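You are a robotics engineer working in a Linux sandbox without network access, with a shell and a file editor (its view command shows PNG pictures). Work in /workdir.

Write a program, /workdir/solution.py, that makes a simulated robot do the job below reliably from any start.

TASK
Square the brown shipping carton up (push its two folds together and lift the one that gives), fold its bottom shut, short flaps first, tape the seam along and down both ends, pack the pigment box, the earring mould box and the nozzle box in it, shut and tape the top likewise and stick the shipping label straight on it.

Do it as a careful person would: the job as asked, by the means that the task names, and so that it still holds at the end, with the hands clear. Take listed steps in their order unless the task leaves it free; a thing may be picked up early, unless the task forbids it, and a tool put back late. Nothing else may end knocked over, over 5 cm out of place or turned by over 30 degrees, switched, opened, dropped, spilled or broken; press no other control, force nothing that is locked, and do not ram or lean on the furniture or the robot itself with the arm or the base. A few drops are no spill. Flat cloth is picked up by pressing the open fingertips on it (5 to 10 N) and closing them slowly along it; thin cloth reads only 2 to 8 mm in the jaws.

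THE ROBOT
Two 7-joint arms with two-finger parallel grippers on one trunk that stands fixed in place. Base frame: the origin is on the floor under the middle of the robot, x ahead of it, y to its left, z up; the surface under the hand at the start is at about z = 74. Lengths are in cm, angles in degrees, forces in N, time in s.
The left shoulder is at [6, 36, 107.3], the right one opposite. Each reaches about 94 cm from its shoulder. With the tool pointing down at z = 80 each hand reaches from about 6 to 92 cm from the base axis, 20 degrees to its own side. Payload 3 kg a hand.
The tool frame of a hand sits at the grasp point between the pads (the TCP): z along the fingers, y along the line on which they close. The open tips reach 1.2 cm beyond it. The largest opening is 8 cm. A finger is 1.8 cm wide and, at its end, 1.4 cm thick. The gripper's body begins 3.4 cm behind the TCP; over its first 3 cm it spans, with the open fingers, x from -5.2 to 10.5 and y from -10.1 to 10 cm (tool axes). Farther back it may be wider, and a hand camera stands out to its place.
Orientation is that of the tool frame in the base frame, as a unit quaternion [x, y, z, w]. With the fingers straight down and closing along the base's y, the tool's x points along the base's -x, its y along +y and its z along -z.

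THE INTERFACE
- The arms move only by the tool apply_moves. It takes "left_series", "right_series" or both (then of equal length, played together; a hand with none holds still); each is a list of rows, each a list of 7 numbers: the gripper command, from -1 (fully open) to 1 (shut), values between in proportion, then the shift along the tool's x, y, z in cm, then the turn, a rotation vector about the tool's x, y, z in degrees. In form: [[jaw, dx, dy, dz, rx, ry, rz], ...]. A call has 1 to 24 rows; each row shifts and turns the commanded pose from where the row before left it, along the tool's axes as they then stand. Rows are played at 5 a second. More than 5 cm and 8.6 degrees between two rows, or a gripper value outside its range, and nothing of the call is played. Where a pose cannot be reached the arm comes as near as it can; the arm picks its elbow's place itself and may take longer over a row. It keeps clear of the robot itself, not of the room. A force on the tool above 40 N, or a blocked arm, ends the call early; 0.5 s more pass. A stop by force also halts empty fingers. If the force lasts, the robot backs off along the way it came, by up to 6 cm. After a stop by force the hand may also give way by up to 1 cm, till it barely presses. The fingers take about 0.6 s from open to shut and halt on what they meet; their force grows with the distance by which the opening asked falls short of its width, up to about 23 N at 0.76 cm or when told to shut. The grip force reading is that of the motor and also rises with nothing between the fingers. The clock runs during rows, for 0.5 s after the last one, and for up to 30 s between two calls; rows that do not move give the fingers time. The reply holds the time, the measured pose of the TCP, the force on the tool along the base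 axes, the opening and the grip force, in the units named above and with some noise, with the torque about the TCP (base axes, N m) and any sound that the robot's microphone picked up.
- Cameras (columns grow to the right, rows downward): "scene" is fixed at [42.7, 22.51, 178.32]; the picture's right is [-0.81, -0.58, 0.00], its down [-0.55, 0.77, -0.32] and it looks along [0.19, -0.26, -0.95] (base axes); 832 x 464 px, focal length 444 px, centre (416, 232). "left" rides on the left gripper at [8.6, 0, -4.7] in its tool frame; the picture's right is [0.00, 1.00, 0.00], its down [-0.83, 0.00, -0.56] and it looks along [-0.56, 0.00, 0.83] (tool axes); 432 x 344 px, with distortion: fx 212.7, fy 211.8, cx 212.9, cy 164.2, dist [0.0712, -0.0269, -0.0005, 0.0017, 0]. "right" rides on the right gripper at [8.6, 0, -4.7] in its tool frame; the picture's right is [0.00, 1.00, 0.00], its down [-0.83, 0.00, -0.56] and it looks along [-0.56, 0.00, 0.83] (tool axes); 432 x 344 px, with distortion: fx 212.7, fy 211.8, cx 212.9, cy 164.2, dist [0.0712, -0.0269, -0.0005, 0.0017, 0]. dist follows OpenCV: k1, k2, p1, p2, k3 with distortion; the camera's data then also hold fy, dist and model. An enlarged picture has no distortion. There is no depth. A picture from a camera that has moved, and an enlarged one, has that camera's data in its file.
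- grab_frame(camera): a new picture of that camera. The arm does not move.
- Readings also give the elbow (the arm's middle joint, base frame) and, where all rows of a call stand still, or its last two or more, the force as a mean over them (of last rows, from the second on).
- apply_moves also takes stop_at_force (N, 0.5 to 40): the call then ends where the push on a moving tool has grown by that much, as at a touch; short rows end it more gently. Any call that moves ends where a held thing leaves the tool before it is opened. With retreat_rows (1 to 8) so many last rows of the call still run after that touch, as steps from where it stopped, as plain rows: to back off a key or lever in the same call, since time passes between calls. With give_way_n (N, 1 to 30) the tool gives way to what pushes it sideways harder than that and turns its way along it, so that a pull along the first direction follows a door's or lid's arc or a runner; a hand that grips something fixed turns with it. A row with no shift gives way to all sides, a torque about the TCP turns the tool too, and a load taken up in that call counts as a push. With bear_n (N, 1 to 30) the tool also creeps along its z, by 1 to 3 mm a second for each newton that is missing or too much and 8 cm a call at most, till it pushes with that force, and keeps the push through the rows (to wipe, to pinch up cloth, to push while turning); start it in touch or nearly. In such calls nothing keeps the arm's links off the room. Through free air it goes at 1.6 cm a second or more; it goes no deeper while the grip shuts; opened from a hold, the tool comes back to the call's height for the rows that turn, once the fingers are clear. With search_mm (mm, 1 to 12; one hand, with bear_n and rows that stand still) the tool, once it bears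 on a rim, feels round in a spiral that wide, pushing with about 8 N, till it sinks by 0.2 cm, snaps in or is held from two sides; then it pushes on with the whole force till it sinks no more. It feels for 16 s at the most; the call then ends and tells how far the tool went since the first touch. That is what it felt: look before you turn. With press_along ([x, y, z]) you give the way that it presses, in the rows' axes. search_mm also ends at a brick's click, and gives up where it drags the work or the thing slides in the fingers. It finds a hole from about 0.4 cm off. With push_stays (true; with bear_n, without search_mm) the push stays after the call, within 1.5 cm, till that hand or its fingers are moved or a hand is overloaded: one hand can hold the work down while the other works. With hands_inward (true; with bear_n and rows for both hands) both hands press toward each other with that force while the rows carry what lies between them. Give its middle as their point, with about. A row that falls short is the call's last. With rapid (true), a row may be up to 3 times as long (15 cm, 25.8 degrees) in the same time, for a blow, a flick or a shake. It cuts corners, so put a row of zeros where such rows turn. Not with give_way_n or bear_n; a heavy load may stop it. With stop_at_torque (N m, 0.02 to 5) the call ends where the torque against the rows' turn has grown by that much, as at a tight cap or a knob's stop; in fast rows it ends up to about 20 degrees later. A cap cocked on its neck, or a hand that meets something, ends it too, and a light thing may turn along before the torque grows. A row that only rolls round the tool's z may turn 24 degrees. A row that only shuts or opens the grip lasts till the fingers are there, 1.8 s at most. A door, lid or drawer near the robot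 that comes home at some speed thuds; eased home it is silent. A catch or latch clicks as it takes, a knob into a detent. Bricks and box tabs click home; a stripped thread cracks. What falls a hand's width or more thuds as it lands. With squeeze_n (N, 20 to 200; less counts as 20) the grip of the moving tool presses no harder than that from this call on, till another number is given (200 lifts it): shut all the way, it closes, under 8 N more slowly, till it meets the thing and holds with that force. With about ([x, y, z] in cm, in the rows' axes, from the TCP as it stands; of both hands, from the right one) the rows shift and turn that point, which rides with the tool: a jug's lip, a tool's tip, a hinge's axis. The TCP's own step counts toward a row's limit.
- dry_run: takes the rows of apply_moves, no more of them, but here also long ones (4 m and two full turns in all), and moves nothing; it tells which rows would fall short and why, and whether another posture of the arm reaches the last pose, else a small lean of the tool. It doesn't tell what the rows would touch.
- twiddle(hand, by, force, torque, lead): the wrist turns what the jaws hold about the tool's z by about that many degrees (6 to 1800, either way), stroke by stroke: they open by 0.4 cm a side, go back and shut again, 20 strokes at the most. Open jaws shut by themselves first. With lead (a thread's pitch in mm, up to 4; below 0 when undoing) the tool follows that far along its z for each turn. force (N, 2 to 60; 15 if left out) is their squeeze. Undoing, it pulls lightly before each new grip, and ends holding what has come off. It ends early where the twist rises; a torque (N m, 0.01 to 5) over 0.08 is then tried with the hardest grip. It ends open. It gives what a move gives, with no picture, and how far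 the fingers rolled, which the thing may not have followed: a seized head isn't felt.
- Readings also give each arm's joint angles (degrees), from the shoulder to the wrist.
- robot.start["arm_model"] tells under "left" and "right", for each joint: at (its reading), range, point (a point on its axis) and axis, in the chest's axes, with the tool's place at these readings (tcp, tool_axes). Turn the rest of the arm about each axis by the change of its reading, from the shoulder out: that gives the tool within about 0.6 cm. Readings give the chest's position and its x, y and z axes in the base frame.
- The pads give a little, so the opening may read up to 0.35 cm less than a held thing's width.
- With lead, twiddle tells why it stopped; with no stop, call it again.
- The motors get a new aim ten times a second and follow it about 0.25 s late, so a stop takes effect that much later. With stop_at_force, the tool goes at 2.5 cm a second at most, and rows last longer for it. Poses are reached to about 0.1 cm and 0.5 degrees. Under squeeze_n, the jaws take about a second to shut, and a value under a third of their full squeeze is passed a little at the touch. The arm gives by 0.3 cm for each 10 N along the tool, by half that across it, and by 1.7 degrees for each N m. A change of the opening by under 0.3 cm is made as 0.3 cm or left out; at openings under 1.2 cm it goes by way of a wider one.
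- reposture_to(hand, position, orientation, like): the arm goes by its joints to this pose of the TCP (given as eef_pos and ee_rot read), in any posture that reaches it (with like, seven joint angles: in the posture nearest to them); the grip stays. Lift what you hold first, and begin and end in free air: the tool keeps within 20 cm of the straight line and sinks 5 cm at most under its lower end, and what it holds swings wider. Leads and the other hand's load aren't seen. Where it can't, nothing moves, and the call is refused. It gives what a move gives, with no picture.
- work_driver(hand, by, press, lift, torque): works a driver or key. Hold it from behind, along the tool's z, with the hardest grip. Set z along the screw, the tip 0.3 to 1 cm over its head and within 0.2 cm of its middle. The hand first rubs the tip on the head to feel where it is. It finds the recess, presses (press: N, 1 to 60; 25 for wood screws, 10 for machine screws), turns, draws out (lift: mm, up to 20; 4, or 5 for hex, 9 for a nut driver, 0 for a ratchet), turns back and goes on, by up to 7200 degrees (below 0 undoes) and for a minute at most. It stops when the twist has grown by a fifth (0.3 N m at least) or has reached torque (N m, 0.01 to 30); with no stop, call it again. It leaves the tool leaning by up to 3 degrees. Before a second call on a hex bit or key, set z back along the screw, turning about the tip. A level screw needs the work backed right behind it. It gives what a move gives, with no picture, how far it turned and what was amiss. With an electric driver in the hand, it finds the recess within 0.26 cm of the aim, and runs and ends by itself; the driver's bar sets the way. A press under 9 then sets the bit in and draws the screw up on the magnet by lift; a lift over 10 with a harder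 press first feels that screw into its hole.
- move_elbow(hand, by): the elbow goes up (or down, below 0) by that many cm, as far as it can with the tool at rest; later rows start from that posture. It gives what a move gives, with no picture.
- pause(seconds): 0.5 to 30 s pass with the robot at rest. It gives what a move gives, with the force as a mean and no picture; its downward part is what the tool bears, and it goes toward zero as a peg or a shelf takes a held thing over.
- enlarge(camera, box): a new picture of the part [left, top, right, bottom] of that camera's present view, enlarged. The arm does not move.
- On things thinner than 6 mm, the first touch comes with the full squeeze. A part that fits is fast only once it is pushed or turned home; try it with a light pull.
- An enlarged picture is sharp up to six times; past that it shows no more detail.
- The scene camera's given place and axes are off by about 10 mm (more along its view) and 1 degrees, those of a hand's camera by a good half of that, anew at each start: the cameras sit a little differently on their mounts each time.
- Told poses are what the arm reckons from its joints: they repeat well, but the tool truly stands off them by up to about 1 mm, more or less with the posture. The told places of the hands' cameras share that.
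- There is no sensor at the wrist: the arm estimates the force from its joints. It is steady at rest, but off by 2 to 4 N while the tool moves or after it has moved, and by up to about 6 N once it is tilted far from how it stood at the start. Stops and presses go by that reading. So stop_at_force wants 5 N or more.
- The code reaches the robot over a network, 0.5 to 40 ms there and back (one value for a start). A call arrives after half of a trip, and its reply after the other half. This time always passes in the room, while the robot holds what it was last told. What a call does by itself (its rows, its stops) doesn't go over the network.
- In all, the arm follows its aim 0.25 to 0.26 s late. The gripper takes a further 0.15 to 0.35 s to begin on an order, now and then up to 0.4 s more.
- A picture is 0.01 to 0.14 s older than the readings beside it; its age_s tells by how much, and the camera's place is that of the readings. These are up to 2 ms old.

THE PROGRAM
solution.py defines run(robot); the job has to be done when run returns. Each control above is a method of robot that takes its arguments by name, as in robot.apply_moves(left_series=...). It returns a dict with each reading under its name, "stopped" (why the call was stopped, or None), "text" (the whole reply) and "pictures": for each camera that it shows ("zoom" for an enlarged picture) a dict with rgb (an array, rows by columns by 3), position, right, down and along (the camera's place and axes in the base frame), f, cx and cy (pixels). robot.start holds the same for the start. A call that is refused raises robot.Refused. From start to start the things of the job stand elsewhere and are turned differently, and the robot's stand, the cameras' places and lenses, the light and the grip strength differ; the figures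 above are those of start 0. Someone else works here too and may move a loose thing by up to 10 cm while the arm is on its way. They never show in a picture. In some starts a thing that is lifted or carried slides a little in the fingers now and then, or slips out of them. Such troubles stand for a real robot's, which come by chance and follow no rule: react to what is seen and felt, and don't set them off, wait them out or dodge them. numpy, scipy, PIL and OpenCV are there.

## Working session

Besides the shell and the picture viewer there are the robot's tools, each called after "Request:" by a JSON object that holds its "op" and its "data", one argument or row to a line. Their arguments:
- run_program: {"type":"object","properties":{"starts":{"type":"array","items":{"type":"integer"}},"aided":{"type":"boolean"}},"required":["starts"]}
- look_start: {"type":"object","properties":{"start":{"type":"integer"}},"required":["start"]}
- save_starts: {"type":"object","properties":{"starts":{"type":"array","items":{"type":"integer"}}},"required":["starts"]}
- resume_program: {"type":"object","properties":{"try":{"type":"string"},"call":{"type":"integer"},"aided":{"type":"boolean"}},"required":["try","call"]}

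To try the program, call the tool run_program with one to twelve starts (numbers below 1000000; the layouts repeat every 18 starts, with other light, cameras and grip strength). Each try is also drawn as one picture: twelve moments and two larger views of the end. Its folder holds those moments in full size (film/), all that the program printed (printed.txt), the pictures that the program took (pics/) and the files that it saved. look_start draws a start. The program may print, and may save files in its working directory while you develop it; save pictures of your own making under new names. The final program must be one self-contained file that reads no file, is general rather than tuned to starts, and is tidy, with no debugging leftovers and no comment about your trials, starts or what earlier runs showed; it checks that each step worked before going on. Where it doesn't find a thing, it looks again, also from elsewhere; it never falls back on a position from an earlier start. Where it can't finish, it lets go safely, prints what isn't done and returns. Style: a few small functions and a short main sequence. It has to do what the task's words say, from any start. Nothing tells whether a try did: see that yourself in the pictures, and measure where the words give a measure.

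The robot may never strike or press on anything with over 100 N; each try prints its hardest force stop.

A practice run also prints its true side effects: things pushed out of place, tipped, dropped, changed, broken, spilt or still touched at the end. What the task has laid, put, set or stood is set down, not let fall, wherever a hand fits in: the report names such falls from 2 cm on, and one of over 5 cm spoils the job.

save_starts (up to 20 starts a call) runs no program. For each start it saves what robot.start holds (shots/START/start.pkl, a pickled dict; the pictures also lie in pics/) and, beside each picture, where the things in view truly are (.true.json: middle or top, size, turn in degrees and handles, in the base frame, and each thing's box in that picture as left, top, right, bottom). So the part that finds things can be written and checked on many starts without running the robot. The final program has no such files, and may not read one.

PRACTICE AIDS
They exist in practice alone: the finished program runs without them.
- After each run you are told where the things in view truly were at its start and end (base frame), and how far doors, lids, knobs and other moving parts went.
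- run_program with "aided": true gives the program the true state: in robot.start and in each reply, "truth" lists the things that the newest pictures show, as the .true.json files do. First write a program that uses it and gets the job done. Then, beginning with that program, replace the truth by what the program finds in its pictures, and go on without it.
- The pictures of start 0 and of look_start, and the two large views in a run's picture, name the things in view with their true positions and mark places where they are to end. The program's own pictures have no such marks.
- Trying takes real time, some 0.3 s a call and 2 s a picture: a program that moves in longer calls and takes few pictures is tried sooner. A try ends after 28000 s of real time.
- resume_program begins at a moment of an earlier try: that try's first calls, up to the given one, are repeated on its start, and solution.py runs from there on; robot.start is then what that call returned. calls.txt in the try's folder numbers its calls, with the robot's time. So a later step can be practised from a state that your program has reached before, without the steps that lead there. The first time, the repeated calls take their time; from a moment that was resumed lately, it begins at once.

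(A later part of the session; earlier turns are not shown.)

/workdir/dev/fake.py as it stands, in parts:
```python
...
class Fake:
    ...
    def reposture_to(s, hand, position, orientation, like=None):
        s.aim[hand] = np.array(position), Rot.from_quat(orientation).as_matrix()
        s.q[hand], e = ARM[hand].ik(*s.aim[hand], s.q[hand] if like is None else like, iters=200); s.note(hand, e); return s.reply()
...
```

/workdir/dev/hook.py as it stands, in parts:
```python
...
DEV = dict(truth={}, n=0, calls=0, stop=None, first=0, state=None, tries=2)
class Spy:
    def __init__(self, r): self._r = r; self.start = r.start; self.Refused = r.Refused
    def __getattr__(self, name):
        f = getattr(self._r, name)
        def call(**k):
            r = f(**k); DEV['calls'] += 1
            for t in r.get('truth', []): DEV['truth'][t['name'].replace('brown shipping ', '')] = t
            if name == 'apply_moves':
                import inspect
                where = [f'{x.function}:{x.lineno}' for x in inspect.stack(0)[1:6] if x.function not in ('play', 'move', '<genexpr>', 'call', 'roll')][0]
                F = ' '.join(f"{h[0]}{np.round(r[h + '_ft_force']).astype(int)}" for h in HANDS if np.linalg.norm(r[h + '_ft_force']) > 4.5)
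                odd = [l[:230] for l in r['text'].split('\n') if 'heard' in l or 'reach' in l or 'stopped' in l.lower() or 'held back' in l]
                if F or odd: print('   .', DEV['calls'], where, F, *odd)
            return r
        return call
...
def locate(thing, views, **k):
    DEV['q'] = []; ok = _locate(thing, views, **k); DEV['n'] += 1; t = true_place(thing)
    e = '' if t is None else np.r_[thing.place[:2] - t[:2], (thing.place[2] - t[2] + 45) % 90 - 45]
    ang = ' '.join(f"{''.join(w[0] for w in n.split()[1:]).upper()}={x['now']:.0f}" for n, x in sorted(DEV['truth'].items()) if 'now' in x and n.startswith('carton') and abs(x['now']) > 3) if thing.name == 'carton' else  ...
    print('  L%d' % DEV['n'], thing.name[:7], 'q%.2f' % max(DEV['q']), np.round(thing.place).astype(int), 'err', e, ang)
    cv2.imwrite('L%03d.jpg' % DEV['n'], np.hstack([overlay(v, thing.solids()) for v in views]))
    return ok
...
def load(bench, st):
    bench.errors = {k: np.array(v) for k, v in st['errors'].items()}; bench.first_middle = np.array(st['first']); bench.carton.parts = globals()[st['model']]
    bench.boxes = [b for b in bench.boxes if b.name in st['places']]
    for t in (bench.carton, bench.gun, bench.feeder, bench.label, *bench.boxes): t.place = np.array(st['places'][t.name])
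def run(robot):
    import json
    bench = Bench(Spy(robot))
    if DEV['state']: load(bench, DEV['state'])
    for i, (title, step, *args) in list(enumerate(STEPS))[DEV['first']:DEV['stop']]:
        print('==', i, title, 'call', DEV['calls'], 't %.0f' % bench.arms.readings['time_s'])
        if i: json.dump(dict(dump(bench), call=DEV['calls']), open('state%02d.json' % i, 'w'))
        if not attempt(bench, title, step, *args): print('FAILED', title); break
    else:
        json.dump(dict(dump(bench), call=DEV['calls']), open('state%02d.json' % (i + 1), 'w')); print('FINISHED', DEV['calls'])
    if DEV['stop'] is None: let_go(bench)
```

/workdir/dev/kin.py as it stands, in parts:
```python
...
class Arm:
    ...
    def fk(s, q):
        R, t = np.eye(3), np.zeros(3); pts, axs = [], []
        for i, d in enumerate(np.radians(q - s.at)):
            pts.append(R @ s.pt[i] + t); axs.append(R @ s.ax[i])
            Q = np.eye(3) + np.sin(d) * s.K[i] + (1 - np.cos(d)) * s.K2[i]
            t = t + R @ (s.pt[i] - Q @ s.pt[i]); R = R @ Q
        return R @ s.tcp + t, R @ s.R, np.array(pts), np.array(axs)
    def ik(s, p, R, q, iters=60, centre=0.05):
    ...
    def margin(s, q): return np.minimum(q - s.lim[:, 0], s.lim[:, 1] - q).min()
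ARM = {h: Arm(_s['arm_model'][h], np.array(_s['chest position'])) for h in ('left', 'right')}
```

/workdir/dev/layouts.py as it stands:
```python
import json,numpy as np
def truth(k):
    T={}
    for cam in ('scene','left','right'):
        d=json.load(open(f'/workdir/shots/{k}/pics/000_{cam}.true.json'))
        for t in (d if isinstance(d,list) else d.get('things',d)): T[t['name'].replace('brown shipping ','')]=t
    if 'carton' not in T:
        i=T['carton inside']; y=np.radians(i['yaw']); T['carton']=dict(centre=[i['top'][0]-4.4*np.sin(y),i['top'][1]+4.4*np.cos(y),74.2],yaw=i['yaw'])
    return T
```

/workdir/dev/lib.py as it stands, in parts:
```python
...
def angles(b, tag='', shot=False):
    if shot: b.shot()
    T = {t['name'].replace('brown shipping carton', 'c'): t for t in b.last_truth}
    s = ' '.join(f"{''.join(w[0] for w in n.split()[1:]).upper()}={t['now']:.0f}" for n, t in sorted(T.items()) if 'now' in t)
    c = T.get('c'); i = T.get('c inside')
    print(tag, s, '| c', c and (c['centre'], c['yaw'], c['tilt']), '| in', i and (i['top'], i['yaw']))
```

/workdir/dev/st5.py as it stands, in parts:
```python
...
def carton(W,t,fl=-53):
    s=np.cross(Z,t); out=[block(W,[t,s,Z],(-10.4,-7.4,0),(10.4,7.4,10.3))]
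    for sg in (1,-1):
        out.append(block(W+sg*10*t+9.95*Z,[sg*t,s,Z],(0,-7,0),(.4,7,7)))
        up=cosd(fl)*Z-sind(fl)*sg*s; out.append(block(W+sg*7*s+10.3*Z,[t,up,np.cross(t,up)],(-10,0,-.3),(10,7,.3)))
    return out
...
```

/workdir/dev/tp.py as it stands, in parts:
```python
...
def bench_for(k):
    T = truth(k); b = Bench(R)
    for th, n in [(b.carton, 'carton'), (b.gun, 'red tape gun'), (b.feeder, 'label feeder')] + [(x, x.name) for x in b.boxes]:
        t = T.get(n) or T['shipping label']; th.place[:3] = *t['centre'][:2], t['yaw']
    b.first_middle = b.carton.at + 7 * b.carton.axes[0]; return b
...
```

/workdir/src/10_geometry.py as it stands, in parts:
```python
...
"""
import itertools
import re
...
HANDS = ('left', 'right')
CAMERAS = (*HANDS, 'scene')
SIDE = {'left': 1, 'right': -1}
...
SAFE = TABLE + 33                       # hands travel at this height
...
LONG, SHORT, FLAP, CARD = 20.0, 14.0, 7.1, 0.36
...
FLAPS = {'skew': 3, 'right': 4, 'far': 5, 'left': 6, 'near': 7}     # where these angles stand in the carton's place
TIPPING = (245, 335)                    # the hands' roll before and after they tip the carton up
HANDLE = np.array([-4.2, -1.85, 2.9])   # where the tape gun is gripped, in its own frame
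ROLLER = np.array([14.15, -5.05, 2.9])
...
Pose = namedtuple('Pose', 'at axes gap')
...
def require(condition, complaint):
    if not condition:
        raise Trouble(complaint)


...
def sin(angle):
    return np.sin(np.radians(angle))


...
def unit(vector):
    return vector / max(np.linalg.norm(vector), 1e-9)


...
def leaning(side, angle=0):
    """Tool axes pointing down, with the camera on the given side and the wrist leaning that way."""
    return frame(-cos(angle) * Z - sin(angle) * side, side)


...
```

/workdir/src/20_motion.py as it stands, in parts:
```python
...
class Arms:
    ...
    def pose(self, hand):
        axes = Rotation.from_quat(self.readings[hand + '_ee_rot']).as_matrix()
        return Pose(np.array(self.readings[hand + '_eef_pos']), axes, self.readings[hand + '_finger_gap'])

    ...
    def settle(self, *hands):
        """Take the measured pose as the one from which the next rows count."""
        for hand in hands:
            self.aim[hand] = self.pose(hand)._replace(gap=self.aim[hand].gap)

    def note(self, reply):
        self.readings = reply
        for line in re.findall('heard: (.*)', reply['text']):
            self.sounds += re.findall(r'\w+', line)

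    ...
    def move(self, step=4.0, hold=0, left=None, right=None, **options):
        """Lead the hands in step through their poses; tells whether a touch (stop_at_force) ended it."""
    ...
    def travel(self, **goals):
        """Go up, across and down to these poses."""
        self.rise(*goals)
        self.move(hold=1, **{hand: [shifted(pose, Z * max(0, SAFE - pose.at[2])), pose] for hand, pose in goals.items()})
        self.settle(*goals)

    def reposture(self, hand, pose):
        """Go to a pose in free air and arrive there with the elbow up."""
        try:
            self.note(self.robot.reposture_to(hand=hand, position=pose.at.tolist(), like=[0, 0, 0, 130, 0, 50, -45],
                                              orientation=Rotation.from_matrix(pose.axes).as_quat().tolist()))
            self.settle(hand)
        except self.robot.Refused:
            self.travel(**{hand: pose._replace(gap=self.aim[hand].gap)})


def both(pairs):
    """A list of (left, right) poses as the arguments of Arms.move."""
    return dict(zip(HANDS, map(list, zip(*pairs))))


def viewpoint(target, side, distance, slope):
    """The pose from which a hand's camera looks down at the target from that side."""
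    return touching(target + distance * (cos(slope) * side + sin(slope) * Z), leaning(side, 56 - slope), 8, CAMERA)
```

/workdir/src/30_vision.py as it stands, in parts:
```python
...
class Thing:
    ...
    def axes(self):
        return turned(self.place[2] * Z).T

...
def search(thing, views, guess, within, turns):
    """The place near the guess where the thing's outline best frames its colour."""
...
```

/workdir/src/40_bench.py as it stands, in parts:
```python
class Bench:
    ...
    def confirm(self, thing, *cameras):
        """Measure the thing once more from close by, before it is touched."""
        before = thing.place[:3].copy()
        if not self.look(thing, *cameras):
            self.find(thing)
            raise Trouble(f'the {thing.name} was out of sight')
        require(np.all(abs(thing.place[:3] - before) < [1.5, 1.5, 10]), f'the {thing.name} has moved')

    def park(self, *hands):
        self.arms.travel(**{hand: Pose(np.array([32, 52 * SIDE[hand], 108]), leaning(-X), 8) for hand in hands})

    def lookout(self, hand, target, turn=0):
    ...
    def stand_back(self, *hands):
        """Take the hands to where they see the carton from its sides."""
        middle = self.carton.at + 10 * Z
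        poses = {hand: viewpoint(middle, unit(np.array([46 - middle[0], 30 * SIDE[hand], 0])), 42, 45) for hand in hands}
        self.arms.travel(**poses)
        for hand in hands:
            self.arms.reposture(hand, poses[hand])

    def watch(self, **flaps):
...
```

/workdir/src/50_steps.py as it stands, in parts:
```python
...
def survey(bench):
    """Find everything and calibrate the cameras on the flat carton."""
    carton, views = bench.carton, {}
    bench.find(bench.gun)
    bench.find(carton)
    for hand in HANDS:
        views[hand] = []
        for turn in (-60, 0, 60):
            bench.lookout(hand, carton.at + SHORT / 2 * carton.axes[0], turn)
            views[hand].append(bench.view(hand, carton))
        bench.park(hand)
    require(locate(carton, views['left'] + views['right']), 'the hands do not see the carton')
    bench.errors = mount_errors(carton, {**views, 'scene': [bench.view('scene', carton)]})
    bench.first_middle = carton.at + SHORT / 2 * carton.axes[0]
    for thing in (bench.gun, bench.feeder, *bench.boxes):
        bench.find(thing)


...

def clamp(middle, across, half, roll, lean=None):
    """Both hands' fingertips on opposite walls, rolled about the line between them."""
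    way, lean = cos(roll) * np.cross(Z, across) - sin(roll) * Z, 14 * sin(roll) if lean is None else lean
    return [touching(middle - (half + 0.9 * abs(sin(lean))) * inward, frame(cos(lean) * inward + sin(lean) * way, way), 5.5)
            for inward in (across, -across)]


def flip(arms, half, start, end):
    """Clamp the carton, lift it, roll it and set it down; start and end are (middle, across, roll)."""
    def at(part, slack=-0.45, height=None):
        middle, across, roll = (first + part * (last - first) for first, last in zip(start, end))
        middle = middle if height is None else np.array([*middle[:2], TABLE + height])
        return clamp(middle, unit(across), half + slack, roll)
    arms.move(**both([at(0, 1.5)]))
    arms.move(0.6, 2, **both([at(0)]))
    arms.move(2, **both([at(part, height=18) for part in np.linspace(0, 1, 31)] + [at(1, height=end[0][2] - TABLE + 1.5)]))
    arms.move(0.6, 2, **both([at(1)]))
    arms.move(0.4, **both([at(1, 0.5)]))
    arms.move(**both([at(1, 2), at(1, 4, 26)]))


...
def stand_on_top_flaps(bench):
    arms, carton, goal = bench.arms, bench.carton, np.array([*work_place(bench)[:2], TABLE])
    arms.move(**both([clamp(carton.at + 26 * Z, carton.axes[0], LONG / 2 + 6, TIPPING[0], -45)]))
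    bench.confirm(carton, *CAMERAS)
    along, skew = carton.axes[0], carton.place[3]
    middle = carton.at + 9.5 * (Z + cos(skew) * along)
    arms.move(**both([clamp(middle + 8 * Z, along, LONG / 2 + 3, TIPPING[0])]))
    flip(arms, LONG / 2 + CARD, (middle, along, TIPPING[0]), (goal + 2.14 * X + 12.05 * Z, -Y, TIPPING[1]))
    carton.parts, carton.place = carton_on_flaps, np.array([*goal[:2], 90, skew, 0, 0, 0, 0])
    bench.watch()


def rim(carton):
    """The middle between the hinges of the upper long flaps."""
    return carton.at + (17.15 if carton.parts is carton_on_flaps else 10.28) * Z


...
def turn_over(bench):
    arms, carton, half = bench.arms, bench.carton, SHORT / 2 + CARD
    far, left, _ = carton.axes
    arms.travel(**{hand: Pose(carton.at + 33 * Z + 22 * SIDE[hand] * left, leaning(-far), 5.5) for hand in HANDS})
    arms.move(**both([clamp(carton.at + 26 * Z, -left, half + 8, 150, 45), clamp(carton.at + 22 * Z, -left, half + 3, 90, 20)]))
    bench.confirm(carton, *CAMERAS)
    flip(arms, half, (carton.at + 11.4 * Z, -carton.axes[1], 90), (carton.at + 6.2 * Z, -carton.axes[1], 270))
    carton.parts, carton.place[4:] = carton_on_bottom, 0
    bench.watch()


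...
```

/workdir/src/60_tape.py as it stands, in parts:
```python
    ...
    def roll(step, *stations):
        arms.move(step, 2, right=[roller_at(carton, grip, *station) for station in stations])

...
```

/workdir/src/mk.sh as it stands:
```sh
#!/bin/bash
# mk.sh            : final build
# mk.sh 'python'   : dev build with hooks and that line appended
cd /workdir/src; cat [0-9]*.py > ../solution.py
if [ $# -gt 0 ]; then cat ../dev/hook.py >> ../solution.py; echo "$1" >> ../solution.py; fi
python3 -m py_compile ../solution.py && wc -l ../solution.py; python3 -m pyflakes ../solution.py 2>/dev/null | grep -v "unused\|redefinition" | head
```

Request:
{"op": "run_program", "data": {
  "starts": [4],
  "aided": true
}}

```text
start 4: the program ran to its end; ended at 116 s after 72 calls; force stops 0; side effects: none; picture: runs/066_start4/film.png
truly, at the start (base frame, cm): brown shipping carton middle [58.5, -15.3, 74.2], turned -77.0 degrees; pigment box middle [83.0, -12.2, 75.7], turned 79.0 degrees; brown shipping carton inside top [54.2, -16.3, 81.3], turned -77.0 degrees; earring mould box middle [85.4, -32.0, 75.5], turned -9.0 degrees; nozzle box middle [79.3, -2.0, 75.4], turned -169.0 degrees; shipping label middle [66.6, 38.1, 81.5], turned -64.0 degrees; brown shipping carton back bottom flap middle [53.1, -30.8, 75.1], turned to 0.0 degrees (shut 90.0, open 0.0); brown shipping carton back wall middle [61.6, -29.0, 75.1], turned to 178.0 degrees (shut 90.0, open 0.0); brown shipping carton back top flap middle [70.0, -27.1, 75.1], turned to 0.0 degrees (shut 90.0, open 0.0); brown shipping carton front bottom flap middle [50.1, -17.2, 74.2], turned to 0.0 degrees (shut 90.0, open 0.0); brown shipping carton left bottom flap middle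 [49.8, -14.2, 74.8], turned to 0.0 degrees (shut 90.0, open 0.0); brown shipping carton left wall middle [57.9, -12.4, 74.8], turned to 2.0 degrees (shut 90.0, open 0.0); red tape gun middle [68.0, 17.7, 76.9], turned -4.0 degrees; brown shipping carton front top flap middle [67.0, -13.4, 74.2], turned to 0.0 degrees (shut 90.0, open 0.0); brown shipping carton left top flap middle [65.9, -10.6, 74.8], turned to 0.0 degrees (shut 90.0, open 0.0); label feeder middle [69.8, 39.6, 77.7], turned -64.0 degrees
truly, at the end (base frame, cm): brown shipping carton middle [61.1, -27.0, 74.2], turned -77.0 degrees; pigment box middle [83.0, -12.2, 75.7], turned 79.0 degrees; earring mould box middle [85.4, -32.0, 75.5], turned -9.0 degrees; nozzle box middle [79.3, -2.0, 75.4], turned -169.0 degrees; shipping label middle [66.6, 38.1, 81.5], turned -64.0 degrees; brown shipping carton back bottom flap middle [52.6, -28.7, 88.5], turned to 0.0 degrees (shut 90.0, open 0.0); brown shipping carton right bottom flap middle [55.3, -38.6, 81.4], turned to -0.0 degrees (shut 90.0, open 0.0); brown shipping carton back wall middle [61.0, -26.8, 88.5], turned to 89.2 degrees (shut 90.0, open 0.0); brown shipping carton right wall middle [63.3, -36.8, 81.4], turned to 90.8 degrees (shut 90.0, open 0.0); brown shipping carton back top flap middle [69.4, -24.8, 88.5], turned to 0.0 degrees (shut 90.0, open 0.0); brown shipping carton right top flap middle [71.4, -35.0, 81.4], turned to -0.0 degrees (shut 90.0, open 0.0); brown shipping carton left wall middle [58.8, -16.9, 81.4], turned to 90.8 degrees (shut 90.0, open 0.0); brown shipping carton left bottom flap middle [50.8, -18.8, 81.4], turned to 0.0 degrees (shut 90.0, open 0.0); brown shipping carton left top flap middle [66.8,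 -15.1, 81.4], turned to -0.0 degrees (shut 90.0, open 0.0); red tape gun middle [68.0, 17.7, 76.9], turned -4.0 degrees; brown shipping carton front bottom flap middle [52.7, -28.9, 74.2], turned to 0.3 degrees (shut 90.0, open 0.0)
truly, parts that move: brown shipping carton back bottom flap turns from 90 (shut) to 0 (open) degrees: 0 at the start, 0 to 0 on the way, 0 at the end; brown shipping carton back wall turns from 90 (shut) to 0 (open) degrees: 178 at the start, 45 to 178 on the way, 89.2 at the end; brown shipping carton back top flap turns from 90 (shut) to 0 (open) degrees: 0 at the start, 0 to 0 on the way, 0 at the end; brown shipping carton front bottom flap turns from 90 (shut) to 0 (open) degrees: 0 at the start, 0 to 0.3 on the way, 0.3 at the end; brown shipping carton left bottom flap turns from 90 (shut) to 0 (open) degrees: 0 at the start, 0 to 0 on the way, 0 at the end; brown shipping carton left wall turns from 90 (shut) to 0 (open) degrees: 2 at the start, 2 to 135 on the way, 90.8 at the end; brown shipping carton front top flap turns from 90 (shut) to 0 (open) degrees: 0 at the start, 0 to 0 on the way, 0 at the end; brown shipping carton left top flap turns from 90 (shut) to 0 (open) degrees: 0 at the start, 0 to 0 on the way, -0 at the end
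 BW=178
  L3 carton q0.61 [ 59 -15 -78   2] err [ 0.05  0.03 -1.07] BW=178
  L4 tape gu q0.75 [69 18 -5] err [ 0.56 -0.07 -0.55] 
  L5 label f q0.86 [ 71  40 -65] err  
  L6 pigment q0.89 [ 83 -12  79] err [ 0.22 -0.27 -0.1 ] 
  L7 earring q0.88 [ 85 -32 -11] err [ 0.01 -0.31 -2.01] 
  L8 nozzle  q1.00 [80 -2 10] err [ 0.28 -0.25 -0.77] 
== 1 square the carton up call 36 t 49
  L9 carton q0.90 [ 59 -15 -78   2] err [ 0.16 -0.14 -0.92] BW=178
   . 42 square_up:615 l[-3 12  1] r[  4 -14  -1]
   . 43 square_up:616 l[-4 10  3] r[  2 -12   0]
   . 44 square_up:617 l[-2  4  4] r[ 0 -7  1]
   . 45 square_up:617 r[ 0 -4  7]
   . 46 square_up:618 r[-1 -3  7]
   . 48 square_up:620 r[-2 -1  6]
  L10 carton q0.95 [ 61 -27 -78  91] err [-0.01 -0.09 -1.13] BW=89 LW=91 RW=91
== 2 stand it up call 57 t 92
  L11 carton q0.97 [ 61 -27 -78  91] err [ 0.   -0.04 -0.56] BW=89 LW=91 RW=91
   . 64 flip:641  left hand out of reach, approached as far as the arm can: row 2 (row 2: joint 2, 5 at its end (1 is at the shoulder); short by 2.9 cm and 1.0 degrees)
Trying to stand it up: a hand could not get where it had to
   . 67 travel:233  left hand out of reach, approached as far as the arm can: row 5 (row 5: joint 5, 6 at its end (1 is at the shoulder); short by 1.6 cm and 3.0 degrees)
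While backing off: a hand could not get where it had to
   . 68 travel:233  left hand out of reach, approached as far as the arm can: row 1 (row 1: joint 5, 6 at its end (1 is at the shoulder); short by 0.6 cm and 6.0 degrees)
Trying to stand it up: a hand could not get where it had to
   . 69 <lambda>:1039  left hand out of reach, approached as far as the arm can: row 2 (row 2: joint 5, 6 at its end (1 is at the shoulder); short by 1.1 cm and 0.0 degrees)
While backing off: a hand could not get where it had to
   . 70 travel:233  left hand out of reach, approached as far as the arm can: row 1 (row 1: joint 5, 6 at its end (1 is at the shoulder); short by 2.9 cm and 5.0 degrees)
While backing off: a hand could not get where it had to
FAILED stand it up
   . 71 <lambda>:1039  left hand out of reach, approached as far as the arm can: row 2 (row 2: joint 5, 6 at its end (1 is at the shoulder); short by 1.1 cm and 1.0 degrees)
While backing off: a hand could not get where it had to
   . 72 travel:233  left hand out of reach, approached as far as the arm can: row 1 (row 1: joint 5, 6 at its end (1 is at the shoulder); short by 3.3 cm and 6.0 degrees)
While backing off: a hand could not get where it had to
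```

```bash
cd /workdir; sed -n 55,66p runs/066_start4/calls.txt | cut -c1-250; cat dev/kin.py | head -60
```

```text
55 92.0 s grab_frame
56 92.1 s grab_frame
57 92.2 s grab_frame
58 99.1 s apply_moves
59 100.6 s apply_moves
60 100.6 s grab_frame
61 100.6 s grab_frame
62 100.7 s grab_frame
63 105.2 s apply_moves
64 106.3 s apply_moves
65 107.3 s apply_moves
66 109.0 s apply_moves
import pickle, numpy as np
from scipy.spatial.transform import Rotation as Rot
_s = pickle.load(open('/workdir/shots/0/start.pkl', 'rb'))
class Arm:
    def __init__(s, model, chest):
        s.at = np.array(model['at']); s.lim = np.array(model['range']); s.pt = np.array(model['point']) + chest
        s.ax = np.array(model['axis']); s.ax /= np.linalg.norm(s.ax, axis=1)[:, None]
        s.tcp = np.array(model['tcp']) + chest; s.R = Rot.from_matrix(np.array(model['tool_axes']).T).as_matrix()
        s.K = [np.array([[0, -a[2], a[1]], [a[2], 0, -a[0]], [-a[1], a[0], 0]]) for a in s.ax]; s.K2 = [k @ k for k in s.K]
    def fk(s, q):
        R, t = np.eye(3), np.zeros(3); pts, axs = [], []
        for i, d in enumerate(np.radians(q - s.at)):
            pts.append(R @ s.pt[i] + t); axs.append(R @ s.ax[i])
            Q = np.eye(3) + np.sin(d) * s.K[i] + (1 - np.cos(d)) * s.K2[i]
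            t = t + R @ (s.pt[i] - Q @ s.pt[i]); R = R @ Q
        return R @ s.tcp + t, R @ s.R, np.array(pts), np.array(axs)
    def ik(s, p, R, q, iters=60, centre=0.05):
        q = np.array(q, float); mid = s.lim.mean(1); half = (s.lim[:, 1] - s.lim[:, 0]) / 2
        for it in range(iters):
            a, A, pts, axs = s.fk(q)
            e = np.r_[(p - a) / 30, Rot.from_matrix(R @ A.T).as_rotvec()]
            if np.linalg.norm(e) < 1e-3 and it > 3: break
            J = np.vstack([np.cross(axs, a - pts).T / 30, axs.T])
            Ji = J.T @ np.linalg.inv(J @ J.T + 1e-3 * np.eye(6))
            n = (q - mid) / half
            dq = Ji @ e + (np.eye(7) - Ji @ J) @ (-centre * n ** 5 * 4)
            q = np.clip(q + np.degrees(dq * min(1, 0.4 / np.abs(dq).max())), s.lim[:, 0] + 1, s.lim[:, 1] - 1)
        return q, np.linalg.norm(e)
    def margin(s, q): return np.minimum(q - s.lim[:, 0], s.lim[:, 1] - q).min()
ARM = {h: Arm(_s['arm_model'][h], np.array(_s['chest position'])) for h in ('left', 'right')}
```

View /workdir/runs/066_start4/film.png

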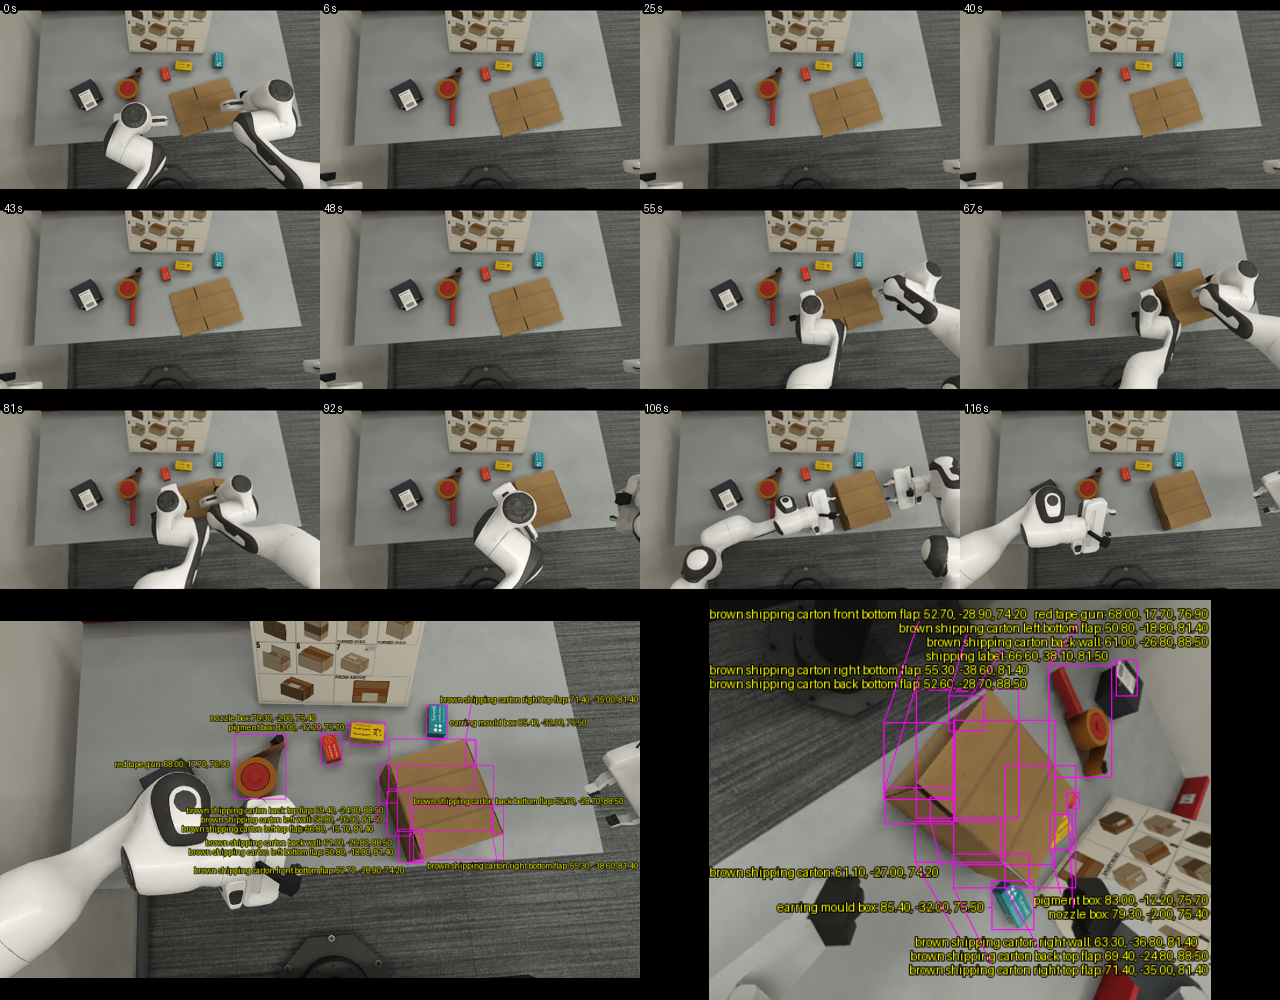

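```bash
cd /workdir/dev; cat > tk.py <<'E'
from tp import *
from kin import ARM
rng = np.random.default_rng(0)
def family(h, pose, n=60):
    A = ARM[h]; out = []
    for _ in range(n):
        q, e = A.ik(pose.at, pose.axes, rng.uniform(A.lim[:, 0], A.lim[:, 1]), iters=120, centre=.02)
        if e < 3e-3 and not any(abs(q - p).max() < 25 for p in out): out.append(q)
    return sorted(out, key=lambda q: -A.margin(q))
if __name__ == '__main__':
    print(ARM['left'].lim.T, ARM['right'].lim.T)
    b = bench_for(4); c = b.carton; u = c.axes[0]; m = c.at + 12 * u + 9.5 * Z
    for i, h in enumerate(HANDS):
        for name, p in (('start', clamp(m, u, 10, 245)[i]), ('end', clamp(np.array([61, -16, 86.]), -Y, 10, 335)[i])):
            print(h, name)
            for q in family(h, p)[:6]: print('   ', np.round(q).astype(int), 'margin %.0f' % ARM[h].margin(q), 'elbow', np.round(ARM[h].fk(q)[2][3]).astype(int))
E
python3 tk.py; grep -h "\[ *-\?[0-9]" ../runs/048_start0/printed.txt | grep -v "|" | grep -v tcp | head -4 | cut -c1-200
```

```text
[[-164.  -99. -164.    6. -164.  -33. -209.]
 [ 164.   99.  164.  174.  164.  179.  119.]] [[-164.  -99. -164.    6. -164.  -33. -209.]
 [ 164.   99.  164.  174.  164.  179.  119.]]
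left start
    [ 35  45   4 101 137  50  -6] margin 27 elbow [ 29  19 124]
    [ 62  49 -26 104 147  62   8] margin 17 elbow [ 22  12 122]
    [-14  85  71  91 120   8 -50] margin 14 elbow [ 39  36 107]
    [-121  -48  158  104  145   60    6] margin 6 elbow [ 23  13 123]
    [-97 -61 132 106 158  70  22] margin 6 elbow [ 16   7 118]
    [ 88  67 -54 106 162  72  27] margin 2 elbow [ 14   5 115]
left end
    [-10  56  37 101  80  58  96] margin 23 elbow [ 36  36 120]
    [ 20  47   1 101 101  79  96] margin 23 elbow [ 33  26 123]
    [ 152  -75 -118  103   52   38  105] margin 12 elbow [ 37  44 112]
    [-120  -61  134  103  132  106  107] margin 12 elbow [ 26  13 118]
    [ 65  65 -52 104 138 110 110] margin 9 elbow [ 25  11 116]
right start
    [ -5  53 -20  91  72 107   3] margin 46 elbow [ 36 -42 120]
    [-42  54  25  94  44  86  14] margin 45 elbow [ 31 -53 120]
    [ 122  -64 -134   95   26   77   24] margin 30 elbow [ 27 -59 116]
    [-63  69  52  96  19  75  29] margin 30 elbow [ 26 -61 114]
    [ 26  83 -69  92 116 142   5] margin 16 elbow [ 38 -29 108]
    [-153  -85  110   92  118  144    6] margin 11 elbow [ 38 -29 107]
right end
    [ 29  61 -50 105 103 128  92] margin 27 elbow [ 35 -27 118]
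    [-15  45   2 106  72  95  94] margin 25 elbow [ 33 -43 124]
    [-39  50  30 107  57  81  99] margin 20 elbow [ 31 -51 122]
    [-137  -82  111  108  131  148  103] margin 16 elbow [ 34 -20 109]
    [-153  -59  133  105  100  125   92] margin 11 elbow [ 35 -28 119]
    [-66  73  60 111  25  62 118] margin 1 elbow [ 25 -62 113]
[  47.9   36.3  -25.9  121.9  126.7   71.8 -150.6] [  -1.3   45.5   -1.7   97.9   68.7   89.8 -145.7]
[ 33.7  24.5  -8.9 122.1 118.5  59.1  32.1] [  5.7  36.   -8.7 102.7  72.9  93.   38.4]
{'name': 'brown shipping carton', 'centre': [59.8, -2.6, 79.2], 'yaw': 14.0}
{'name': 'pigment box', 'centre': [82.2, -18.5, 75.7], 'yaw': 136.0}
```

```bash
cd /workdir/src; python3 - <<'E'
import re
p='20_motion.py'; s=open(p).read()
a=s.index('    def reposture'); b=s.index('def both')
s=s[:a]+'''    def reposture(self, hand, pose, like):
        """Go by the joints to a pose in free air, in the posture nearest to these angles."""
        require(self.pose(hand).at[2] > SAFE - 10, f'the {hand} hand does not come free')
        self.note(self.robot.reposture_to(hand=hand, position=pose.at.tolist(), like=like,
                                          orientation=Rotation.from_matrix(pose.axes).as_quat().tolist()))
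        self.settle(hand)

    def retire(self, **goals):
        """Travel to poses in free air and take the usual posture there, with the elbow up."""
        with contextlib.suppress(Trouble):
            self.travel(**goals)
        for hand, pose in goals.items():
            self.reposture(hand, pose, [0, 0, 0, 130, 0, 50, -45])


'''+s[b:]
open(p,'w').write(s)
p='10_geometry.py'; s=open(p).read()
s=s.replace("import itertools","import contextlib\nimport itertools")
s=s.replace("TIPPING =","CLAMPING = {'left': [30, 40, 0, 110, 120, 60], 'right': [0, 45, 0, 100, 70, 95]}    # joints, hands facing each other\nTIPPING =")
open(p,'w').write(s)
p='40_bench.py'; s=open(p).read()
s=s.replace("""        self.arms.travel(**{hand: Pose(np.array([32, 52 * SIDE[hand], 108]), leaning(-X), 8) for hand in hands})
""","""        poses = {hand: Pose(np.array([32, 52 * SIDE[hand], 108]), leaning(-X), 8) for hand in hands}
        away = {hand: pose for hand, pose in poses.items() if np.linalg.norm(self.arms.pose(hand).at - pose.at) > 3}
        if away:
            self.arms.retire(**away)
""").replace("""        poses = {hand: viewpoint(middle, unit(np.array([46 - middle[0], 30 * SIDE[hand], 0])), 42, 45) for hand in hands}
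        self.arms.travel(**poses)
        for hand in hands:
            self.arms.reposture(hand, poses[hand])
""","""        self.arms.retire(**{hand: viewpoint(middle, unit((46 - middle[0]) * X + 30 * SIDE[hand] * Y), 42, 45)
                            for hand in hands})
""")
open(p,'w').write(s)
p='50_steps.py'; s=open(p).read()
s=s.replace("""    require(locate(carton, views['left'] + views['right']), 'the hands do not see the carton')
""","""    carton.place = search(carton, views['left'] + views['right'], carton.place, 13, range(-42, 43, 3))
""")
s=s.replace('''def flip(arms''','''def face_each_other(bench, across, half, roll):
    """Bring the hands to both sides above the carton, in the posture in which they can roll."""
    for hand, pose in zip(HANDS, clamp(bench.carton.at + 32 * Z, across, half + 5, roll)):
        bench.arms.reposture(hand, pose, [*CLAMPING[hand], roll - 240])
    bench.arms.move(**both([clamp(bench.carton.at + 22 * Z, across, half + 3, roll)]))
    bench.confirm(bench.carton, *CAMERAS)


def flip(arms''')
s=s.replace("""    arms.move(**both([clamp(carton.at + 26 * Z, carton.axes[0], LONG / 2 + 6, TIPPING[0], -45)]))
    bench.confirm(carton, *CAMERAS)
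""","""    face_each_other(bench, carton.axes[0], LONG / 2, TIPPING[0])
""").replace("""    arms.move(**both([clamp(middle + 8 * Z, along, LONG / 2 + 3, TIPPING[0])]))
""","")
s=s.replace("""    far, left, _ = carton.axes
    arms.travel(**{hand: Pose(carton.at + 33 * Z + 22 * SIDE[hand] * left, leaning(-far), 5.5) for hand in HANDS})
    arms.move(**both([clamp(carton.at + 26 * Z, -left, half + 8, 150, 45), clamp(carton.at + 22 * Z, -left, half + 3, 90, 20)]))
    bench.confirm(carton, *CAMERAS)
""","""    face_each_other(bench, -carton.axes[1], half, 90)
""")
s=s.replace("def clamp(middle, across, half, roll, lean=None):","def clamp(middle, across, half, roll):").replace("14 * sin(roll) if lean is None else lean","14 * sin(roll)")
s=s.replace("at(1, 4, 26)]","at(1, 4, 30)]")
open(p,'w').write(s)
p='../dev/hook.py'; s=open(p).read()
s=s.replace("class Spy:","""_print = print
def log(*a): _print(*a, file=open('log.txt', 'a'))
def print(*a): _print(*a); log(*a)
class Spy:""")
s=s.replace("if name == 'apply_moves':","if name in ('apply_moves', 'reposture_to'):")
s=s.replace("if F or odd: print('   .', DEV['calls'], where, F, *odd)","""if F or odd: log('   .', DEV['calls'], where, F, *odd)
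                _print(DEV['calls'], where, *[' '.join('%d' % x for x in r[h + '_joint angles']) + ' |' for h in HANDS], file=open('joints.txt', 'a'))
                if DEV.get('grip') is not None and 'lay_tape' in where:
                    p = Rotation.from_quat(r['right_ee_rot']).as_matrix(); g = DEV['grip']; c = DEV['bench'].carton; w = np.array(r['right_eef_pos']) + p @ (g.at + g.axes @ ROLLER) - rim(c) - .18 * Z
                    log('     roller', DEV['calls'], c.axes @ w, 'F', np.round(c.axes @ r['right_ft_force'], 1))""")
s=s.replace("print('  L%d","log('  L%d").replace("        print('==', i","        log('==', i").replace("    if DEV['state']: load","    DEV['bench'] = bench\n    if DEV['state']: load")
s=s.replace("self._r = r;","self._r = r; DEV['calls'] = (DEV['state'] or {}).get('call', 0);")
open(p,'w').write(s)
E
cat > ../dev/from.sh <<'E'
#!/bin/bash
# from.sh RUN STEP [extra python]: dev build that resumes at that step
f=$(ls -d /workdir/runs/$1*)/state$(printf %02d $2).json
/workdir/src/mk.sh "TRIES=2; DEV.update(first=$2, state=$(cat $f)); $3"; echo "resume $(basename $(dirname $f)) call $(python3 -c "import json;print(json.load(open('$f'))['call'])")"
E
chmod +x ../dev/from.sh; ../dev/from.sh 066 2
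```

```text
1178 ../solution.py
resume 066_start4 call 57
```

Request:
{"op": "resume_program", "data": {
  "try": "066_start4",
  "call": 57,
  "aided": true
}}

```text
start 4: the program ran to its end; ended at 417 s after 175 calls; force stops 0; side effects: none; picture: runs/067_start4/film.png
truly, at the start (base frame, cm): brown shipping carton middle [58.5, -15.3, 74.2], turned -77.0 degrees; pigment box middle [83.0, -12.2, 75.7], turned 79.0 degrees; brown shipping carton inside top [54.2, -16.3, 81.3], turned -77.0 degrees; earring mould box middle [85.4, -32.0, 75.5], turned -9.0 degrees; nozzle box middle [79.3, -2.0, 75.4], turned -169.0 degrees; shipping label middle [66.6, 38.1, 81.5], turned -64.0 degrees; brown shipping carton back bottom flap middle [53.1, -30.8, 75.1], turned to 0.0 degrees (shut 90.0, open 0.0); brown shipping carton back wall middle [61.6, -29.0, 75.1], turned to 178.0 degrees (shut 90.0, open 0.0); brown shipping carton back top flap middle [70.0, -27.1, 75.1], turned to 0.0 degrees (shut 90.0, open 0.0); brown shipping carton front bottom flap middle [50.1, -17.2, 74.2], turned to 0.0 degrees (shut 90.0, open 0.0); brown shipping carton left bottom flap middle [49.8, -14.2, 74.8], turned to 0.0 degrees (shut 90.0, open 0.0); brown shipping carton left wall middle [57.9, -12.4, 74.8], turned to 2.0 degrees (shut 90.0, open 0.0); red tape gun middle [68.0, 17.7, 76.9], turned -4.0 degrees; brown shipping carton front top flap middle [67.0, -13.4, 74.2], turned to 0.0 degrees (shut 90.0, open 0.0); brown shipping carton left top flap middle [65.9, -10.6, 74.8], turned to 0.0 degrees (shut 90.0, open 0.0); label feeder middle [69.8, 39.6, 77.7], turned -64.0 degrees
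truly, at the end (base frame, cm): brown shipping carton middle [57.1, -9.6, 86.1], turned -159.0 degrees; pigment box middle [83.0, -12.2, 75.7], turned 79.0 degrees; brown shipping carton inside top [59.7, -16.3, 90.6], turned -159.0 degrees; earring mould box middle [85.4, -32.0, 75.5], turned -9.0 degrees; nozzle box middle [79.3, -2.0, 75.4], turned -169.0 degrees; shipping label middle [66.6, 38.1, 81.5], turned -64.0 degrees; brown shipping carton right wall middle [50.0, -20.0, 86.1], turned to 88.9 degrees (shut 90.0, open 0.0); brown shipping carton right bottom flap middle [53.4, -18.8, 90.8], turned to 89.7 degrees (shut 90.0, open 0.0)
truly, parts that move: brown shipping carton back bottom flap turns from 90 (shut) to 0 (open) degrees: 0 at the start, -95.3 to 90.3 on the way, 89.9 at the end; brown shipping carton back wall turns from 90 (shut) to 0 (open) degrees: 178 at the start, 45 to 178 on the way, 91.1 at the end; brown shipping carton back top flap turns from 90 (shut) to 0 (open) degrees: 0 at the start, 0 to 3.5 on the way, 1.4 at the end; brown shipping carton front bottom flap turns from 90 (shut) to 0 (open) degrees: 0 at the start, -95.5 to 90.3 on the way, 90 at the end; brown shipping carton left bottom flap turns from 90 (shut) to 0 (open) degrees: 0 at the start, 0 to 110.3 on the way, 89.7 at the end; brown shipping carton left wall turns from 90 (shut) to 0 (open) degrees: 2 at the start, 2 to 135 on the way, 88.9 at the end; brown shipping carton front top flap turns from 90 (shut) to 0 (open) degrees: 0 at the start, -0.8 to 1.8 on the way, 1 at the end; brown shipping carton left top flap turns from 90 (shut) to 0 (open) degrees: 0 at the start, 0 to 0 on the way, -0 at the end
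Trying to tape the bottom: the tape tore too soon
Trying to tape the bottom: the gun is not seen in the hand
FAILED tape the bottom
```

```bash
cd /workdir/runs/067_start4; cut -c1-190 log.txt
```

```text
== 2 stand it up call 57 t 92
  L1 carton q0.82 [ 61 -27 -78  91] err [-0.04 -0.02 -0.52] BW=89 LW=91 RW=91
   . 65 flip:658 l[-2 10  5] r[  2 -11  -1]
   . 66 flip:659 l[-3  8  1] r[  0 -12   0]
   . 67 flip:659 l[-1 10  4] r[ -2 -11  -1]
   . 68 flip:660 l[0 9 4] r[ -2 -12   4]
   . 71 travel:235  right hand out of reach, approached as far as the arm can: row 3 (row 3: joint 7 at its end (1 is at the shoulder); short by 0.5 cm and 6.0 degrees)
  L2 carton q0.91 [ 59 -16  90  89   2   1  -1   0] err [ 0.11 -0.27 -0.31] BW=91 LW=89 RW=89
== 3 turn it lengthwise call 76 t 129
  L3 carton q0.85 [ 59 -16  90  87   1   1  -2  -1] err [ 0.1  -0.12  0.28] BW=91 LW=89 RW=89
  L4 carton q0.91 [ 59 -16  21  88   1   3   0  -2] err [-0.03 -0.29 -0.57] BW=92 LW=88 RW=88
== 4 open the long bottom flaps out call 91 t 150
  L5 carton q0.91 [ 59 -16  21  87   1   0   1   0] err [-0.17 -0.27 -0.62] BW=92 LW=88 RW=88
   . 97 spread_long_flaps:746 l[1 0 7] r[ 0 -1  6]
  L6 carton q0.90 [ 59 -16  21  87 -51   2 -53  -1] err [-0.09 -0.26 -0.28] BBF=-53 BW=92 FBF=-53 LW=88 RW=88
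== 5 fold the far bottom flap call 106 t 168
  L7 carton q0.80 [ 59 -16  21  87 -55   0 -52   1] err [-0.17 -0.19  0.07] BBF=-53 BW=92 FBF=-53 LW=88 RW=88
   . 112 fold_short_flap:768 r[-2 -1  6]
   . 113 fold_short_flap:769 r[-3 -1  4]
  L8 carton q0.88 [ 60 -17  21  87 -51  66 -53   1] err [-0.26 -0.32 -0.09] BBF=-53 BW=92 FBF=-53 LBF=64 LW=88 RW=88
== 6 fold the near bottom flap call 122 t 196
  L9 carton q0.93 [ 60 -17  21  88 -53  67 -53   0] err [-0.15 -0.27 -0.4 ] BBF=-53 BW=92 FBF=-53 LBF=64 LW=88 RW=88
   . 128 fold_short_flap:768 r[0 1 5]
  L10 carton q0.89 [ 59 -16  21  88 -51  67 -53  63] err [-0.11 -0.29 -0.39] BBF=-53 BW=91 FBF=-53 LBF=64 LW=89 RBF=64 RW=89
== 7 fold the long bottom flaps call 138 t 224
  L11 carton q0.73 [ 59 -16  21  89 -53  63 -53  65] err [-0.21 -0.15  0.08] BBF=-53 BW=91 FBF=-53 LBF=64 LW=89 RBF=64 RW=89
   . 145 fold_long_flaps:801 r[-1  0  4]
   . 146 push:792 l[0 7 4]
   . 147 fold_long_flaps:803 l[-1  3  7]
   . 148 push:792 l[-2  3 14]
   . 149 fold_long_flaps:805 l[-3  3 15]
   . 150 push:792 l[-3  4 13] r[-2 -7 16]
  L12 carton q0.83 [ 59 -17  20  88  52  75  50  76] err [-0.05 -0.25 -0.29] BBF=50 BW=91 FBF=50 LBF=88 LW=89 RBF=88 RW=89
== 8 tape the bottom call 159 t 265
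  L13 tape gu q0.58 [69 18 -4] err [ 0.59  0.03 -0.21] 
   . 167 rise:230 r[ 1  0 -5]
   . 168 tape_seam:915 r[-2 -2 -4]
   . 169 travel:235 r[-1  1 -6]
   . 170 reposture:241 r[-1  0 -6]
  L14 carton q0.90 [ 59 -17  20  88  52  79  53  78] err [-0.06 -0.27 -0.28] BBF=50 BW=91 FBF=50 LBF=88 LW=89 RBF=88 RW=89
  L15 grip q0.54 roller [-17.99  -3.5    4.73] true [-16.86  -3.36   5.44]
   . 175 lay_tape:873 r[-2  0 -5]
     roller 175 [13.53  0.01 -4.16] F [-2.   0.6 -5.1]
   . 176 lay_tape:875 r[-2 -3 -4]
     roller 176 [13.56 -0.02 -4.17] F [-2.4 -1.9 -4.4]
   . 177 lay_tape:876 l[ 0  3 17] r[-2 -3 -4]
     roller 177 [13.52  0.01 -4.14] F [-2.5 -2.  -4.4]
   . 178 lay_tape:878 l[ 0  3 18] r[ 5  2 -3] heard: rip
     roller 178 [11.56 -0.14 -4.24] F [ 5.3  0.  -3.3]
   . 179 lay_tape:879 l[ 0  3 17] r[ 2  1 -4] heard: rip
     roller 179 [11.4  -0.12 -0.88] F [ 1.8  0.2 -4.3]
   . 180 lay_tape:881 l[ 0  3 18] r[ 0  0 -5]
     roller 180 [ 6.11 -0.08  0.77] F [-0.4 -0.3 -5.3]
   . 181 lay_tape:882 r[ 0  0 -5]
     roller 181 [ 6.12 -0.11  0.75] F [-0.3 -0.3 -5.2]
     roller 182 [ 6.09 -0.1   0.82] F [-0.8 -0.1 -3.7]
   . 183 lay_tape:884 l[-2  1 18]
     roller 183 [ 6.04 -0.07  0.81] F [-0.8 -0.2 -3.4]
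   . 184 lay_tape:885 l[-2  2 18] r[-1  0 -5]
     roller 184 [ 3.08 -0.06  0.8 ] F [-1.3  0.  -4.8]
   . 185 lay_tape:886 l[-1  2 18] heard: snap
     roller 185 [-3.08 -0.01  0.72] F [-0.3  1.5 -4.2]
   . 186 lay_tape:887 l[ 0  1 18]
     roller 186 [-9.77  0.01  0.68] F [-1.  -0.1 -4.3]
   . 187 lay_tape:888 l[-1  2 18]
     roller 187 [-11.96   0.03  -1.94] F [-2.3  0.4 -2.4]
   . 188 lay_tape:889 l[-1  2 18] r[-6  1 -6] heard: rip
     roller 188 [-11.14  -0.06  -1.99] F [-5.3  2.7 -5.7]
   . 189 lay_tape:890 l[-1  2 18] r[-5 -1 -2] heard: rip
     roller 189 [-11.14  -0.11  -5.39] F [-4.7  0.8 -1.9]
   . 190 rise:230 r[-3  0 -5]
   . 191 travel:235 r[-2  0 -5]
   . 193 put_gun_back:905 r[-1 -1 -6] heard: snap
   . 194 put_gun_back:906 r[-4 -3  7]
Trying to tape the bottom: the tape tore too soon
  L16 carton q0.85 [ 60 -17  20  88  80  84  68  86] err [-0.12 -0.33 -0.74] BBF=90 BW=91 FBF=90 LBF=90 LW=89 RBF=90 RW=89
  L17 tape gu q0.54 [68 18 -4] err [ 0.51 -0.01 -0.55] 
   . 215 travel:235 r[ 0  1 -5]
   . 216 reposture:241 r[ 0  1 -5]
  L18 carton q0.90 [ 60 -17  20  88  84  84  72  86] err [-0.1  -0.34 -0.78] BBF=90 BW=91 FBF=90 LBF=90 LW=89 RBF=90 RW=89
   . 223 put_gun_back:905 r[-1  0 -5]
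Trying to tape the bottom: the gun is not seen in the hand
FAILED tape the bottom
```

```bash
cd /workdir/runs/067_start4; python3 -c "
import cv2,numpy as np
a=np.hstack([cv2.imread('L013.jpg'),cv2.imread('L015.jpg')[:, :432]]); cv2.imwrite('/tmp/a.png',cv2.resize(a,None,fx=2,fy=2,interpolation=cv2.INTER_CUBIC))"; ls pics | tail -24 | tr '\n' ' '
```

```text
196_left.json 196_left.png 197_scene.json 197_scene.png 198_left.json 198_left.png 199_scene.json 199_scene.png 231_left.json 231_left.png 232_right.json 232_right.png 233_scene.json 233_scene.png 237_right.json 237_right.png 246_left.json 246_left.png 247_scene.json 247_scene.png 248_left.json 248_left.png 249_scene.json 249_scene.png 
```

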